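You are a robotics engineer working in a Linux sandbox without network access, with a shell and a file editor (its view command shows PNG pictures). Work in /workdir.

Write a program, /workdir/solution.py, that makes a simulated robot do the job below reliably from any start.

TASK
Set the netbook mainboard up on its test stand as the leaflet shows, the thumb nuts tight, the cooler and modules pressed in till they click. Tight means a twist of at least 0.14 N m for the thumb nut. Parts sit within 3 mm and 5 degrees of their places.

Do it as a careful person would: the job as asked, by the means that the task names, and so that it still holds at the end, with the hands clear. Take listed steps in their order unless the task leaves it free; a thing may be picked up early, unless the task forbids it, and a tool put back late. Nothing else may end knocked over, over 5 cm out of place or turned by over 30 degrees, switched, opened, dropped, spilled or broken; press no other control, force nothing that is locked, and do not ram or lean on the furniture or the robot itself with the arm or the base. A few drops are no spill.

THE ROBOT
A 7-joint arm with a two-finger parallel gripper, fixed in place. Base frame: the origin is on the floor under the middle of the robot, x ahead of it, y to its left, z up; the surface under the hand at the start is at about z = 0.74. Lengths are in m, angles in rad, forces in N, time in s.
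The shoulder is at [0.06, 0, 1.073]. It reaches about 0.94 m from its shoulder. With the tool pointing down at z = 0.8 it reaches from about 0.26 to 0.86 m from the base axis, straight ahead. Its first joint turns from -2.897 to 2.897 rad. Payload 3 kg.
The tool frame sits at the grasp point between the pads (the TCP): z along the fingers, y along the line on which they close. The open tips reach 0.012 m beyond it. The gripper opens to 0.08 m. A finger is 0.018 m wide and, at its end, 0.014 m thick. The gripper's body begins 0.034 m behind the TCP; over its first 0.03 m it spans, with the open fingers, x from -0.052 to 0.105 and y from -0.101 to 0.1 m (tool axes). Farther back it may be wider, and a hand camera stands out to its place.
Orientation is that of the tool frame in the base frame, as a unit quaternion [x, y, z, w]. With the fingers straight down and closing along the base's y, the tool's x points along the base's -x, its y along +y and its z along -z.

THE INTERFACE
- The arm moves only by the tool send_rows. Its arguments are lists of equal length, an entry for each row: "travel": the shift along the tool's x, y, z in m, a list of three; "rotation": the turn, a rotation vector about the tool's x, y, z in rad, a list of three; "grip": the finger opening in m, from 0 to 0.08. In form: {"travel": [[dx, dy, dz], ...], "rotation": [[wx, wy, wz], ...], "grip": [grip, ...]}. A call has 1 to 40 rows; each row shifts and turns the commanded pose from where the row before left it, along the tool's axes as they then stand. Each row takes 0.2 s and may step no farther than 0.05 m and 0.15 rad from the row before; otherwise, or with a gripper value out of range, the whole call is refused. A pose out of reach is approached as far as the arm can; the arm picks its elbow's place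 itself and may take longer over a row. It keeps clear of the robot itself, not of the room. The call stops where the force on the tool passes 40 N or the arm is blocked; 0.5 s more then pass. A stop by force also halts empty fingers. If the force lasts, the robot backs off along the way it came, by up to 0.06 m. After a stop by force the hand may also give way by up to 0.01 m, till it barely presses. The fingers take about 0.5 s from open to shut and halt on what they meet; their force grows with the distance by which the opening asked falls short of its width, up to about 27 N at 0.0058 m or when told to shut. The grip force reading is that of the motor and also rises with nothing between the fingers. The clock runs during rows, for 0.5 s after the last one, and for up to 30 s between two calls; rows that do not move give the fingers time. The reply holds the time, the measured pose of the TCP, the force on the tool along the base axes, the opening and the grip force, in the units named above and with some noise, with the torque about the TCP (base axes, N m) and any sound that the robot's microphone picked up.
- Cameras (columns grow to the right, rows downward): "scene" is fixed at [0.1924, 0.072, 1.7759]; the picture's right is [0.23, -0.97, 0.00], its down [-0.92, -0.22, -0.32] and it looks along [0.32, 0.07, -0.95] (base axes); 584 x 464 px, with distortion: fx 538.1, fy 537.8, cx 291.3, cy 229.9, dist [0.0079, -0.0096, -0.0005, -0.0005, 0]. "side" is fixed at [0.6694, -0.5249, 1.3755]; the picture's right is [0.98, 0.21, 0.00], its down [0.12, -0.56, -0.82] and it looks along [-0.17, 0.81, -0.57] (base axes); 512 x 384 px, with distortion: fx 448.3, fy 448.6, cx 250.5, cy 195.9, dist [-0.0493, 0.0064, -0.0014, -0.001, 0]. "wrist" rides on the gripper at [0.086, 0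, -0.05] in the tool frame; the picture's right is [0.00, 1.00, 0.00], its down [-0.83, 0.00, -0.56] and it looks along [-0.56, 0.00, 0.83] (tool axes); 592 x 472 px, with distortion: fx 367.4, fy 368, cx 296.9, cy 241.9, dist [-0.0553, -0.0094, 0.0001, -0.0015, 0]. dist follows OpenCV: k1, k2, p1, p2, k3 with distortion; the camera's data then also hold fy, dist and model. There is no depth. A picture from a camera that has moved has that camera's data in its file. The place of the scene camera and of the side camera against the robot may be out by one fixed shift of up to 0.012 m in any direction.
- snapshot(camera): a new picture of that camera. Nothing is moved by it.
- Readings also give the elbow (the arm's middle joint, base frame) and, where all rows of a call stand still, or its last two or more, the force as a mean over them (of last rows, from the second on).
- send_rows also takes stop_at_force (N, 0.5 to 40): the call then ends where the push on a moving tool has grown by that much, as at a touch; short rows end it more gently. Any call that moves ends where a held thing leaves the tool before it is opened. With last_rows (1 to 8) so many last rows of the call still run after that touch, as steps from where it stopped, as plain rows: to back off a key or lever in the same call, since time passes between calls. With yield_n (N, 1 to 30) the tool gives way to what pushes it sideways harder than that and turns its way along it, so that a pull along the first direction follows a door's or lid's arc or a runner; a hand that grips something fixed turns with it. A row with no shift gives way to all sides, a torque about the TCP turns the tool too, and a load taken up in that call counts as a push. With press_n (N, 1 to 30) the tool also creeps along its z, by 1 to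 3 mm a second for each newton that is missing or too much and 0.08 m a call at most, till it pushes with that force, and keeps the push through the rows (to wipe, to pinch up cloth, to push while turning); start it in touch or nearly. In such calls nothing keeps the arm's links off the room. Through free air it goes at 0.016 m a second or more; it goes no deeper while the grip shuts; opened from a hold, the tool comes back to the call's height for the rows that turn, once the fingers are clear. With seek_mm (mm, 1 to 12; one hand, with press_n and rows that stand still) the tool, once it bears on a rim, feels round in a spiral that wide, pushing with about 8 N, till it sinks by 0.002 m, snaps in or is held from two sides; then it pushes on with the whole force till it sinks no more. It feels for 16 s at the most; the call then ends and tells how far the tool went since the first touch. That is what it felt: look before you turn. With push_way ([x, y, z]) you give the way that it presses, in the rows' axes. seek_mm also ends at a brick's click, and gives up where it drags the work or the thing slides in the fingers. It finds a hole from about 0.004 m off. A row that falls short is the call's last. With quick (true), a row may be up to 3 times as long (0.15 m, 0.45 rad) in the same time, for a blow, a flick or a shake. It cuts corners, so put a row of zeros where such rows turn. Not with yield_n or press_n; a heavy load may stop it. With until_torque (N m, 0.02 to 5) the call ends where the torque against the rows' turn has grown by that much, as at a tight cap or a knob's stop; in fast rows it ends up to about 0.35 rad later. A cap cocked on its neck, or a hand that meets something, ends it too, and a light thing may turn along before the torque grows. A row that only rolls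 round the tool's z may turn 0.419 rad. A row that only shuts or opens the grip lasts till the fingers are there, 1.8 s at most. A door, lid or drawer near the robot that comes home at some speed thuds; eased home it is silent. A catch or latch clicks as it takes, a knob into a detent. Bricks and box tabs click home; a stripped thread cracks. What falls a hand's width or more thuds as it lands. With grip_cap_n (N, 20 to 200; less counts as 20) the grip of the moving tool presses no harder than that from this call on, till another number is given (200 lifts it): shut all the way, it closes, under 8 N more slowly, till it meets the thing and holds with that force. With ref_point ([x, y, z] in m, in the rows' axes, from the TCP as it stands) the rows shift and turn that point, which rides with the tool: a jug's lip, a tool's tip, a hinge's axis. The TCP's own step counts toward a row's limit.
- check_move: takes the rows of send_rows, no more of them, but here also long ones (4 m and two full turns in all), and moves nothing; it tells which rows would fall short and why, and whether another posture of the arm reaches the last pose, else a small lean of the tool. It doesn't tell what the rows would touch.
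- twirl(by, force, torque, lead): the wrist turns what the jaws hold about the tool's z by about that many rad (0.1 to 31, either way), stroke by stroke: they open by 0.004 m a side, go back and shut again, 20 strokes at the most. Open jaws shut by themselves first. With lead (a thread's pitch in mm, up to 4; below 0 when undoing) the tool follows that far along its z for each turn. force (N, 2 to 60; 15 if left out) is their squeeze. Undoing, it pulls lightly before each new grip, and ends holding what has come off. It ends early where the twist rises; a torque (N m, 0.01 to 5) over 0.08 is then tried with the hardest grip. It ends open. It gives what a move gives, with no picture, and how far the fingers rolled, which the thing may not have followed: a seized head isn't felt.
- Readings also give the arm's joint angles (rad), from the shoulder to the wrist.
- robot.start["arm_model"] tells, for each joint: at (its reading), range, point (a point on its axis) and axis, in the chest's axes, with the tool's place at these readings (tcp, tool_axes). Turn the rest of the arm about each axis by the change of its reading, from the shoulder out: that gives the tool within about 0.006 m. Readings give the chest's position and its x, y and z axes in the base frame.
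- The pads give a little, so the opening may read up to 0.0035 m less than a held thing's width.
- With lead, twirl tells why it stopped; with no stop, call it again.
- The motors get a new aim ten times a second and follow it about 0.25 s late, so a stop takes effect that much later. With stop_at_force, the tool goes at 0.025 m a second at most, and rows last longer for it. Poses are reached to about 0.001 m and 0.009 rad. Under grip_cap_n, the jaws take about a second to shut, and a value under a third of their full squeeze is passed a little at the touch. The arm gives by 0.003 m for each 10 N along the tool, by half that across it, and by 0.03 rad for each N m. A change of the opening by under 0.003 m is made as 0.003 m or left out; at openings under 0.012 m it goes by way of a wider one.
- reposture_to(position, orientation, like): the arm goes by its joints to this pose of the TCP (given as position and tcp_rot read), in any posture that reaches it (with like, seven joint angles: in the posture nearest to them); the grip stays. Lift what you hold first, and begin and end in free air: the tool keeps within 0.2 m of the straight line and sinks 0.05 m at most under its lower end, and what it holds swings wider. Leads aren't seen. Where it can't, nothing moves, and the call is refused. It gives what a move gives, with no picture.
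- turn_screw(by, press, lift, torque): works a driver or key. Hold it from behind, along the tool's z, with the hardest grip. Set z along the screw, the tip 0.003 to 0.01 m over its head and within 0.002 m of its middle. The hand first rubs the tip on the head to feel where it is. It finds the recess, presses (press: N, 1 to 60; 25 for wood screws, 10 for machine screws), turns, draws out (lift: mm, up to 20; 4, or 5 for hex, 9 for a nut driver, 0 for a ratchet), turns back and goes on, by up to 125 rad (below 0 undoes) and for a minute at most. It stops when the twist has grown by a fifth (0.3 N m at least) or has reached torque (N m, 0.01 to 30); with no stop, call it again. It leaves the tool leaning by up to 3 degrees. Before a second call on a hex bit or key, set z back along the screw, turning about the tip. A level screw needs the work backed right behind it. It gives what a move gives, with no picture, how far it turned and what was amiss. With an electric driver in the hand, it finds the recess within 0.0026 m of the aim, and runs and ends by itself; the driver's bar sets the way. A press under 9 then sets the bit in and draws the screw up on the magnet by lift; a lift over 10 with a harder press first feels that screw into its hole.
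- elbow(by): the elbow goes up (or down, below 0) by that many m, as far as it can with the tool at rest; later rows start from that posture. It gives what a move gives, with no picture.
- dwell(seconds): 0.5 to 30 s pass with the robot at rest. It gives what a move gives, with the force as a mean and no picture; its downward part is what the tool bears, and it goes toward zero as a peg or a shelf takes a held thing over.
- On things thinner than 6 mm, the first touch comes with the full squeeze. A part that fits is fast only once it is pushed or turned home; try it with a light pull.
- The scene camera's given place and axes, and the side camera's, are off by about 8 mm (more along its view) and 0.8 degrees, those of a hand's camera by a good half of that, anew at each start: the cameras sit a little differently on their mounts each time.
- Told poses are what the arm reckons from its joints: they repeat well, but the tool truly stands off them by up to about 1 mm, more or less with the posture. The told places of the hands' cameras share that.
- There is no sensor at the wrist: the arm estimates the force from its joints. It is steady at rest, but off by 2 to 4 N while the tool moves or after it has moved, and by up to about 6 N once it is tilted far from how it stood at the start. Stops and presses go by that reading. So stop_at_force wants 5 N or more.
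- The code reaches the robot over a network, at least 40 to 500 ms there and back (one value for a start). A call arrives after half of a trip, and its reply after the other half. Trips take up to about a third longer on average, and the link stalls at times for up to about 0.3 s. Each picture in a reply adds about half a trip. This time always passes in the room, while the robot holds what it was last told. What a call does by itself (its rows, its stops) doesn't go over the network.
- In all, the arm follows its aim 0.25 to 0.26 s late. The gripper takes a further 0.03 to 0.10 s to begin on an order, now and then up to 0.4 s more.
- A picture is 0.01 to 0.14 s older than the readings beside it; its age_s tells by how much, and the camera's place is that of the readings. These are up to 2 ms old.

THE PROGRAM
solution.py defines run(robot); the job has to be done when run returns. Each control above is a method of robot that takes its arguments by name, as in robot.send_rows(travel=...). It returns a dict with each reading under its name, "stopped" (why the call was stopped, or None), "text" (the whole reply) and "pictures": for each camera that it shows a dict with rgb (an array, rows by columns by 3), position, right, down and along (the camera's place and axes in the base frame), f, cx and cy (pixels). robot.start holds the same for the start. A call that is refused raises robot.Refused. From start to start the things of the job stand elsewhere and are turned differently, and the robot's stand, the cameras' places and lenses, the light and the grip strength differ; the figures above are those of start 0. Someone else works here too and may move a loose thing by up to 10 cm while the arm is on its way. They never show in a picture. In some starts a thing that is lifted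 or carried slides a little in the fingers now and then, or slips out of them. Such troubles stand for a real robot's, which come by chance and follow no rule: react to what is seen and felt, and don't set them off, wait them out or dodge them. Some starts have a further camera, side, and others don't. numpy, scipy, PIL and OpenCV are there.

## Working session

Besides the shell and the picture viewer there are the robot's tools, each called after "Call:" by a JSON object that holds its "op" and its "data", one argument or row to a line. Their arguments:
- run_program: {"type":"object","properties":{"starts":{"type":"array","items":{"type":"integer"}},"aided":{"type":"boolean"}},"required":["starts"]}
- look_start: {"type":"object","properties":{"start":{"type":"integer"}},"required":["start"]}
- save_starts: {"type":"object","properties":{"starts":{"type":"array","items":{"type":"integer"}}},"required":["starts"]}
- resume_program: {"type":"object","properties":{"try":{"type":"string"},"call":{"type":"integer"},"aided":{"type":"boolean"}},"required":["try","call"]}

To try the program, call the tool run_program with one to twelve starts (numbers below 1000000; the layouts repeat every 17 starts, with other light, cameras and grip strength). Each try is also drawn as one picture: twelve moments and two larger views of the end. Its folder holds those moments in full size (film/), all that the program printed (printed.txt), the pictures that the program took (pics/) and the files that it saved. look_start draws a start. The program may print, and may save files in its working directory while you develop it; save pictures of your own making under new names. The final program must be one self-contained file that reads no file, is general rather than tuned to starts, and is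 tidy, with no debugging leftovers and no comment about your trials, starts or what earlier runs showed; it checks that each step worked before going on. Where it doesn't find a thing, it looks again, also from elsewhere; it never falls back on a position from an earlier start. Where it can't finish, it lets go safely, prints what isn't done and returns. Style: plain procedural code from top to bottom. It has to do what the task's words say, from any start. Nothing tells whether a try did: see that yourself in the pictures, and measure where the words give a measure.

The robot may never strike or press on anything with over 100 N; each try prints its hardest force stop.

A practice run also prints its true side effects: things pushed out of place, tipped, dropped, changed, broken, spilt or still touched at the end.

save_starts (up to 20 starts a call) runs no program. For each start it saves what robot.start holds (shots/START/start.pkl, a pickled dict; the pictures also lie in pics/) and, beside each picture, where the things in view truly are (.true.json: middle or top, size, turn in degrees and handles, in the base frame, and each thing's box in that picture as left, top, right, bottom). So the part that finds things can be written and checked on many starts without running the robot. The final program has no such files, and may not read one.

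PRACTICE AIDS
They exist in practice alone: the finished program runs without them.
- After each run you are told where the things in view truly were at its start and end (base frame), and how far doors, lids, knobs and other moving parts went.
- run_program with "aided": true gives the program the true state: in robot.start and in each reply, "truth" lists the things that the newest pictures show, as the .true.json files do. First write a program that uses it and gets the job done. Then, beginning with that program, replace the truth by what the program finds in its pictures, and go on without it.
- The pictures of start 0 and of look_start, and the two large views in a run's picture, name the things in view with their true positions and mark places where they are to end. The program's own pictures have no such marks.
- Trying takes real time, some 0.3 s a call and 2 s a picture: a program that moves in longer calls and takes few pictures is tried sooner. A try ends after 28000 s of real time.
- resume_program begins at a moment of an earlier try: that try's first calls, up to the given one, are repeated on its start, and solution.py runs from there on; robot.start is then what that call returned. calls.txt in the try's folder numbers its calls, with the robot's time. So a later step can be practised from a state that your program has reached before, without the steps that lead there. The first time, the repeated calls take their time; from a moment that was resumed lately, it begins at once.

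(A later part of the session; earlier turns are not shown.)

```bash
cd /workdir && ls && wc -l src/* && cat build
```

```text
__pycache__
ba1.pkl
ba1.py
base.py
build
dev.py
devprog.py
ed.py
exp.py
geo.py
ik.py
lay.py
m1.py
m2.py
m3.py
m4.py
mont.py
pics
prog.py
pv.py
rp.py
runs
shots
show.py
sl.py
sm.py
solution.py
src
src_old4
src_old6
src_old7
start0
t1.py
t10.py
t11.py
t12.py
t13.py
t14.py
t15.py
t16.py
t17.py
t18.py
t19.py
t2.py
t20.py
t3.py
t4.py
t5.py
t6.py
t7.py
t8.py
t9.py
tmp
vis.py
  132 src/a_base.py
   90 src/a_shapes.py
  177 src/b_arm.py
  208 src/c_see.py
   95 src/d_stand.py
  117 src/e_survey.py
  245 src/f_handle.py
  255 src/f_lost.py
  236 src/g_steps.py
   27 src/z_run.py
 1582 total
#!/bin/bash
# ./build [final | RUN CALL]
cd /workdir; cat src/*.py > prog.py
if [ "$1" = final ]; then grep -v '# dbg$' prog.py > solution.py; else cat prog.py dev.py > solution.py; fi
if [ -n "$2" ]; then sed -i "s/^_RESUME = None/_RESUME = ('$1', $2)/" solution.py; fi
cat prog.py dev.py > devprog.py
python3 -m py_compile solution.py
if [ -n "$INJ" ]; then sed -i "s/^_INJECT = {}/_INJECT = $INJ/" solution.py; fi
```

```bash
cd /workdir && cat src/a_base.py src/a_shapes.py src/b_arm.py
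```

```text
"""Sets the netbook mainboard up on its test stand. Lengths are in mm, angles in rad."""
from types import SimpleNamespace

import cv2
import numpy as np
from numpy import pi
from numpy.linalg import inv, norm
from scipy.ndimage import gaussian_filter
from scipy.optimize import least_squares
from scipy.spatial import ConvexHull
from scipy.spatial.transform import Rotation

UP = np.array([0.0, 0.0, 1.0])
SHOULDER = np.array([60.0, 0.0, 1073.0])
TABLE_HEIGHT = 740.0
PLATE_HEIGHT = 8.0

job = SimpleNamespace()


class Trouble(Exception):
    """A step did not work out."""


class Lost(Exception):
    """The job cannot go on."""


class Slipped(Trouble):
    """The held part has left the fingers."""


# ---------------------------------------------------------------- geometry

def frame(x=0.0, y=0.0, z=0.0, yaw=0.0, pitch=0.0, roll=0.0):
    pose = np.eye(4)
    pose[:3, :3] = Rotation.from_euler("ZYX", [yaw, pitch, roll]).as_matrix()
    pose[:3, 3] = x, y, z
    return pose


def offset(values):
    """A pose from a shift and a rotation vector."""
    pose = np.eye(4)
    pose[:3, :3] = Rotation.from_rotvec(values[3:]).as_matrix()
    pose[:3, 3] = values[:3]
    return pose


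def difference(start, end):
    """The shift and rotation vector that lead from one pose to another, in the first one's axes."""
    step = inv(start) @ end
    return np.r_[step[:3, 3], Rotation.from_matrix(step[:3, :3]).as_rotvec()]


def shifted(pose, shift):
    pose = pose.copy()
    pose[:3, 3] += shift
    return pose


def apply(pose, points):
    return np.asarray(points, float) @ pose[:3, :3].T + pose[:3, 3]


def unit(vector):
    return vector / (norm(vector, axis=-1, keepdims=True) + 1e-12)


def wrap(angle, middle=0.0):
    return (angle - middle + pi) % (2 * pi) - pi + middle


def heading(pose):
    """The yaw of a part or of the hand, read from its y axis."""
    return np.arctan2(-pose[0, 1], pose[1, 1])


def lean_of(pose):
    return np.arccos(np.clip(pose[2, 2], -1, 1))


def bearing(point):
    return np.arctan2(point[1] - SHOULDER[1], point[0] - SHOULDER[0])


def hand_pose(point, yaw, tilt=0.0):
    """Fingers down and the camera looking along yaw; a positive tilt lowers the camera."""
    return frame(*point, yaw=yaw, pitch=pi - tilt)


def prism(outline, bottom, top):
    """A solid as two rings of corners; the outline runs counter-clockwise."""
    return np.array([[[x, y, z] for x, y in outline] for z in (bottom, top)], float)


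def box(x, y, width, depth, bottom, top):
    return prism([(x + i * width / 2, y + j * depth / 2) for i, j in ((-1, -1), (1, -1), (1, 1), (-1, 1))], bottom, top)


def cylinder(x, y, radius, bottom, top):
    return prism([(x + radius * np.cos(a), y + radius * np.sin(a)) for a in np.arange(24) * pi / 12], bottom, top)


def patch(x, y, width, depth, level):
    """A flat face, which shows from above only."""
    return box(x, y, width, depth, level, level)[1]


def disc(x, y, radius, level):
    return cylinder(x, y, radius, level, level)[1]


def both_faces(solid):
    return [solid[1], solid[0, ::-1]]


def stood_up(*pieces):
    """Pieces that were drawn lying on their backs, raised to face along -y."""
    return [apply(frame(roll=pi / 2), piece) for piece in pieces]


def card(height, notch, *faces):
    outline = [(-10, 0), (notch - 1, 0), (notch - 1, 3.5), (notch + 1, 3.5), (notch + 1, 0), (10, 0),
               (10, 7.3), (11, 7.3), (11, height), (-11, height), (-11, 7.3), (-10, 7.3)]
    return stood_up(*both_faces(prism(outline, -0.6, 0.6)), *faces)


def corners_of(shape):
    return np.vstack([piece.reshape(-1, 3) for piece in shape])


# ---------------------------------------------------------------- the things, each as solids and faces

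STUDS = [(-66, -42), (66, -42), (-66, 42), (66, 42)]
SHAPES = {
    "spacer": [cylinder(0, 0, 6.5, 0.3, 12), *both_faces(cylinder(0, 0, 6.5, 0, 12)),
               *both_faces(cylinder(0, 0, 2.75, 0, 12))],
    "nut": [cylinder(0, 0, 10, 4.7, 13), *both_faces(cylinder(0, 0, 10, 4.7, 13)),
            *both_faces(cylinder(0, 0, 2.4, 0, 13)), disc(0, 0, 6, 0)[::-1]],
    "heat sink": [box(0, 0, 40, 40, 0, 22)] + [patch(0, y, 40, 2, 22) for y in np.linspace(-19, 19, 9)],
    "fan": [box(0, 0, 40, 40, 5, 15), disc(0, 0, 18.7, 15), disc(0, 0, 7.15, 15)]
           + [apply(frame(yaw=k * pi / 2), box(22.5, 0, 0, 16, 0, 13)) for k in range(4)],
    "board": [box(0, 0, 156, 108, -2, 0), box(-24, 0, 45, 45, 0, 7), box(14, 12, 6, 72.4, 0, 6),
              box(35, 12, 6, 72.4, 0, 6), box(-24, 43, 25.2, 6.4, 0, 6), box(-24, -43, 25.2, 6.4, 0, 6),
              box(24, -44, 25.2, 6.4, 0, 6), box(-66, 0, 9.2, 14.5, 0, 6), box(60, 0, 8.8, 16, 0, 11)]
             + [disc(x, y, 6, 0) for x, y in STUDS],
    "memory module": stood_up(*both_faces(box(0, 15, 67.6, 30, -0.6, 0.6)), patch(-14.5, 19, 29.3, 12.4, 1.8),
                              patch(9, 19, 11, 16.5, 1.7), patch(24.3, 19, 11, 16.5, 1.7)),
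    "drive card": card(42, 5, patch(0, 24.85, 19.7, 29.5, 2.4)),
    "radio card": card(30, -5, patch(0, 18.7, 19.5, 16.6, 2.4)),
    "fault display": card(34, 1.5, patch(0, 20.8, 19.2, 20, 2.4)),
    "boot stick": stood_up(box(0, 29, 17, 34, -3.3, 3.3), box(0, 6, 12, 12, -2.25, 2.25)),
    "clock battery": stood_up(cylinder(0, 18, 10.4, -2.4, 2.4), box(0, 4.5, 9, 9, -2.3, 2.3)),
    "rack": [box(0, 0, 92, 170, 0, 10)],
    "leaflet": [apply(frame(y=-40, roll=pi / 3), box(0, 50, 420, 100, 0, 0))],
    "rest": [box(-51, 0, 12, 64, -24, -2), box(51, 0, 12, 64, -24, -2), box(0, 0, 90, 24, -24, -18)],
    "stand": [box(0, 0, 189, 149, -8, 0)] + [cylinder(x, y + 5, 2.5, 0, 20.4) for x, y in STUDS],
}
RACK_SLOTS = [("memory module", 0, 34), ("memory module", 0, 70), ("drive card", -26, -2), ("radio card", 26, -2),
              ("fault display", -26, -38), ("boot stick", 26, -38), ("clock battery", 0, -72)]

# Where the fingers take a part: its width between them, the grasp point, and the hand's yaws against the part.
ROUND, SQUARE, EDGEWISE = np.arange(24) * pi / 12, np.arange(4) * pi / 2, (pi / 2, -pi / 2)
GRIPS = {
    "spacer": (12.5, (0, 0, 15), ROUND),
    "nut": (19.6, (0, 0, 16.5), ROUND),
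    "board": (41.5, (17, 0, 15), EDGEWISE),
    "heat sink": (40, (0, 0, 22), SQUARE),
    "fan": (45, (0, 0, 16), SQUARE),
    "memory module": (67.6, (0, 0, 25), EDGEWISE),
    "drive card": (22, (0, 0, 34), EDGEWISE),
    "radio card": (22, (0, 0, 25), EDGEWISE),
    "fault display": (22, (0, 0, 27), EDGEWISE),
    "boot stick": (17, (0, 0, 37), EDGEWISE),
    "clock battery": (20.5, (0, 0, 22), EDGEWISE),
}


def new_thing(name, pose, fixed=False, slot=None):
    """A thing is fixed once it is fitted, and has strayed once it may lie in any way."""
    return SimpleNamespace(name=name, pose=pose, fixed=fixed, slot=slot, strayed=False)


def forget(thing):
    job.things = [other for other in job.things if other is not thing]


def play(thing):
    """How much wider than a part the fingers open: on the board, a socket stands close by."""
    return 4.4 if thing.name == "board" else 6.5


def is_card(thing):
    return any(thing.name == slot[0] for slot in RACK_SLOTS)


def bounds(name):
    """The middle and the size of the box around a thing."""
    corners = corners_of(SHAPES[name])
    return (corners.max(0) + corners.min(0)) / 2, corners.max(0) - corners.min(0)


def hull_corners(name):
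    corners = corners_of(SHAPES[name])
    return corners[ConvexHull(corners, qhull_options="QJ").vertices]


def skeleton(name):
    """Points along the edges of a thing, for judging the room around it."""
    if name == "leaflet":
        x, along = np.meshgrid(np.linspace(-211, 211, 43), np.arange(0, 330, 10))
        return apply(frame(y=-35, roll=1.08), np.c_[x.ravel(), along.ravel(), 0 * x.ravel()])
    rings = [ring for piece in SHAPES[name] for ring in piece.reshape(-1, *piece.shape[-2:])]
    points = np.vstack([np.linspace(a, b, int(norm(b - a) / 3) + 2) for ring in rings
                        for a, b in zip(ring, np.roll(ring, 1, axis=0))])
    return points[np.unique(np.round(points / 2), axis=0, return_index=True)[1]]


SKELETONS = {name: skeleton(name) for name in SHAPES}


# ---------------------------------------------------------------- moving the arm

def note(reply):
    job.reading = reply
    job.tool = offset(np.r_[1000 * np.array(reply["position"]), Rotation.from_quat(reply["tcp_rot"]).as_rotvec()])
    job.gap = 1000 * reply["finger_gap"]
    heard = str(reply.get("heard"))
    job.clicked = "snap" in heard or "click" in heard or (job.clicked and "pop" not in heard)


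def is_holding():
    return job.reading["finger_force"] > 8 and job.gap > 5


def send(poses, loaded=False, **options):
    """Runs the tool through the poses, one to a row. Tells whether it got through unstopped."""
    for first in range(0, len(poses), 40):
        batch = poses[first:first + 40]
        rows = np.array([difference(a, b) for a, b in zip([job.aim] + batch, batch)])
        note(job.robot.send_rows(travel=(rows[:, :3] / 1000).tolist(), rotation=rows[:, 3:].tolist(),
                                 grip=[job.opening / 1000] * len(rows), **options))
        job.aim = job.tool if job.reading["stopped"] else batch[-1]
        if job.held is not None and not is_holding():
            raise Slipped(f"the {job.held.name} slipped out of the fingers")
        if job.reading["stopped"]:
            return False
    if not loaded:
        # The joints stick a little, so one reading corrects the commanded pose only in part.
        error = difference(job.aim, job.tool)
        job.aim = job.aim @ offset(error * (1.0 if norm(error[:3]) > 2.5 else 0.25))
    return True


def line(start, goal, step):
    change = difference(start, goal)
    count = int(max(norm(change[:3]) / step, norm(change[3:]) / 0.13)) + 1
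    return [start @ offset(change * (k + 1) / count) for k in range(count)]


def move(goal, step=30.0, **options):
    return send(line(job.aim, goal, step), **options)


def set_fingers(opening):
    job.opening = opening
    send([job.aim], loaded=True)


def posture(pose):
    """How far the joints stay from their limits with the elbow upright, and the last joint's angle for that."""
    axis, spins = pose[:3, 2], np.linspace(-3.92, 2.35, 300)
    link = np.outer(np.sin(spins), pose[:3, 1]) - np.outer(np.cos(spins), pose[:3, 0])
    wrist = pose[:3, 3] - 207 * axis - 88 * link - SHOULDER
    span, outward, hinge = norm(wrist, axis=1), unit(wrist * [1, 1, 0]), np.cross(link, axis)
    bend = np.arccos(np.clip((392.8 ** 2 + span ** 2 - 326.6 ** 2) / (2 * 392.8 * span), -1, 1))
    dip = (np.arcsin(-wrist[:, 2] / span) + bend + 0.2116)[:, None]
    forearm = outward * np.cos(dip) - UP * np.sin(dip)
    roll = np.arccos(np.clip((hinge * np.cross(UP, outward)).sum(1), -1, 1))
    k = np.argmin(25 * abs((forearm * hinge).sum(1)) + roll)
    pitch = np.arctan2(forearm[k] @ link[k], forearm[k] @ axis)
    return min((718 - span[k]) / 60, (span[k] - 222) / 60, 0.9 - roll[k], pitch + 0.35,
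               spins[k] + 3.58, 1.98 - spins[k]), spins[k]


def comfort(pose):
    """Below 0, a pose is out of reach."""
    return posture(pose)[0]


def stance(pose):
    """A hand pose as place, lean and spin, of which the spin follows the last joint."""
    lean = np.cross(-UP, pose[:3, 2])
    lean = unit(lean) * np.arcsin(min(norm(lean), 1.0))
    yaw = heading(offset(np.r_[0, 0, 0, -lean]) @ pose)
    return np.r_[pose[:3, 3], lean, wrap(yaw - bearing(pose[:3, 3]), -posture(pose)[1])]


def sweep(start, goal):
    """Poses along a line that keeps off the robot's base and turns the hand the way its joint allows."""
    first, last = stance(start), stance(goal)
    nearest = min(340, norm((first[:3] - SHOULDER)[:2]), norm((last[:3] - SHOULDER)[:2]))
    turn = abs(last[6] - first[6]) + abs(wrap(bearing(last) - bearing(first))) + norm(last[3:6] - first[3:6])
    count = int(max(norm(last[:3] - first[:3]) / (40 if job.held is None else 14), turn / 0.13)) + 1
    poses = [start]
    for k in range(1, count + 1):
        now = first + (last - first) * k / count
        radial = (now[:3] - SHOULDER) * [1, 1, 0]
        point = now[:3] + unit(radial) * max(0, nearest - norm(radial))
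        pose = offset(np.r_[point, now[3:6]]) @ hand_pose((0, 0, 0), now[6] + bearing(point))
        poses += line(poses[-1], pose, 48)
    return poses[1:]


def obstacles(names=None, without=None):
    return np.vstack([np.zeros((0, 3))] + [apply(thing.pose, SKELETONS[thing.name]) for thing in job.things
                                           if thing is not without and (names is None or thing.name in names)])


def clearance(pose, opening, points):
    """The least distance between the points and the hand, taken as boxes that reach back up the arm."""
    x, y, z = apply(inv(pose), points).T
    finger = (-9.5, 9.5, opening / 2, opening / 2 + 15 + 0.75 * np.clip(-6 - z, 0, 16), 12.2)
    least = 99.0
    for x0, x1, y0, y1, front in (finger, (-24, 24, -1, 102, -34), (-33, 33, -1, 102, -55), (-53, 0, -1, 25, -42),
                                  (74, 111, -1, 15, -42), (0, 90, -1, 8, -62), (-50, 85, -1, 70, -105)):
        gaps = np.stack([np.maximum(x0 - x, x - x1), np.maximum(y0 - abs(y), abs(y) - y1), z - front])
        least = (norm(np.maximum(gaps, 0), axis=0) + np.minimum(gaps.max(0), 0)).min(initial=least)
    return least


def ground(points, margin):
    """How high the table, or what stands on it, reaches within the margin around each point."""
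    corner = points.reshape(-1, 3).min(0)[:2] - margin - 2
    cells = (points[..., :2] - corner).astype(int)
    heights = np.full(cells.reshape(-1, 2).max(0)[::-1] + margin + 2, job.table, np.float32)
    solids = [apply(thing.pose, piece.reshape(-1, 3)) for thing in job.things if thing.name != "leaflet"
              for piece in SHAPES[thing.name]]
    for solid in sorted(solids, key=lambda solid: solid[:, 2].max()):
        cv2.fillConvexPoly(heights, cv2.convexHull((solid[:, :2] - corner).astype(np.int32)), solid[:, 2].max())
    heights = cv2.dilate(heights, cv2.getStructuringElement(cv2.MORPH_ELLIPSE, (2 * margin + 1,) * 2))
    return heights[cells[..., 1], cells[..., 0]]


def finger_tips(opening):
    return np.array([[x, side * (opening / 2 + y), 12.2] for x in (-9, 9) for side in (-1, 1) for y in (0, 14)])


def underside():
    """The foremost points of the hand and of what it holds, in the hand's axes."""
    body = [[x, y, -34] for x in (-24, 24) for y in range(-100, 101, 20)]
    body += [[x, y, z] for x, z in ((-52, -43), (74, -55), (96, -43)) for y in (-14, 14)]
    load = [] if job.held is None else [apply(job.hold, SKELETONS[job.held.name])]
    return np.vstack([finger_tips(job.opening), body] + load)


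def raised(pose, level):
    return shifted(pose, UP * max(0, level - apply(pose, underside())[:, 2].min()))


def plan_route(stops):
    """Up, along the stops and over what is in the way; a load stays low, so that it cannot fall far."""
    if job.held is None:
        stops = [raised(pose, job.table + 80) for pose in stops]
    track = [stops[0]] + [pose for a, b in zip(stops, stops[1:]) for pose in sweep(a, b)]
    if job.held is not None:
        places = np.array([pose[:3, 3] for pose in track])
        points = np.array([apply(pose, underside()) for pose in track])
        room_to_slide = max(11, 12 - apply(job.hold, SKELETONS[job.held.name])[:, 2].min())
        needed = places[:, 2] + (ground(points, 16) + room_to_slide - points[..., 2]).max(1)
        needed[[0, -1]] = np.maximum(needed, places[:, 2])[[0, -1]]
        way = np.r_[0, np.cumsum(norm(np.diff(places[:, :2], axis=0), axis=1))]
        levels = (needed - 0.7 * np.maximum(abs(way - way[:, None]) - 8, 0)).max(1)
        track = [shifted(pose, UP * (level - pose[2, 3])) for pose, level in zip(track, levels)]
    climb = line(job.aim, track[0], 15 if job.held is None else 5)
    return climb + [pose for a, b in zip(track, track[1:]) for pose in line(a, b, 48)]


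def travel(goal):
    """Goes to a pose at or above the goal, drawing back from the leaflet on the way where need be."""
    routes = [plan_route([job.aim, goal])]
    for thing in job.things:
        for margin in (60, 110, 160) if thing.name == "leaflet" else ():
            via = [shifted(pose, -thing.pose[:3, 1] * max(0, apply(inv(thing.pose), pose[:3, 3])[1] + margin))
                   for pose in (job.aim, goal)]
            routes.append(plan_route([job.aim, *via, goal]))
    leaflet = obstacles(["leaflet"])
    route = max(routes, key=lambda poses: min([20] + [clearance(pose, 80, leaflet) for pose in poses]))
    if not send(route):
        log('travel stopped', job.reading["stopped"])  # dbg
        raise Trouble("the arm was stopped on its way")
    joints = job.reading["joint angles"]
    if abs(joints[2] * np.sin(joints[1])) > 0.15:
        note(job.robot.elbow(by=0.3))
        job.aim = job.tool
        move(route[-1])
```

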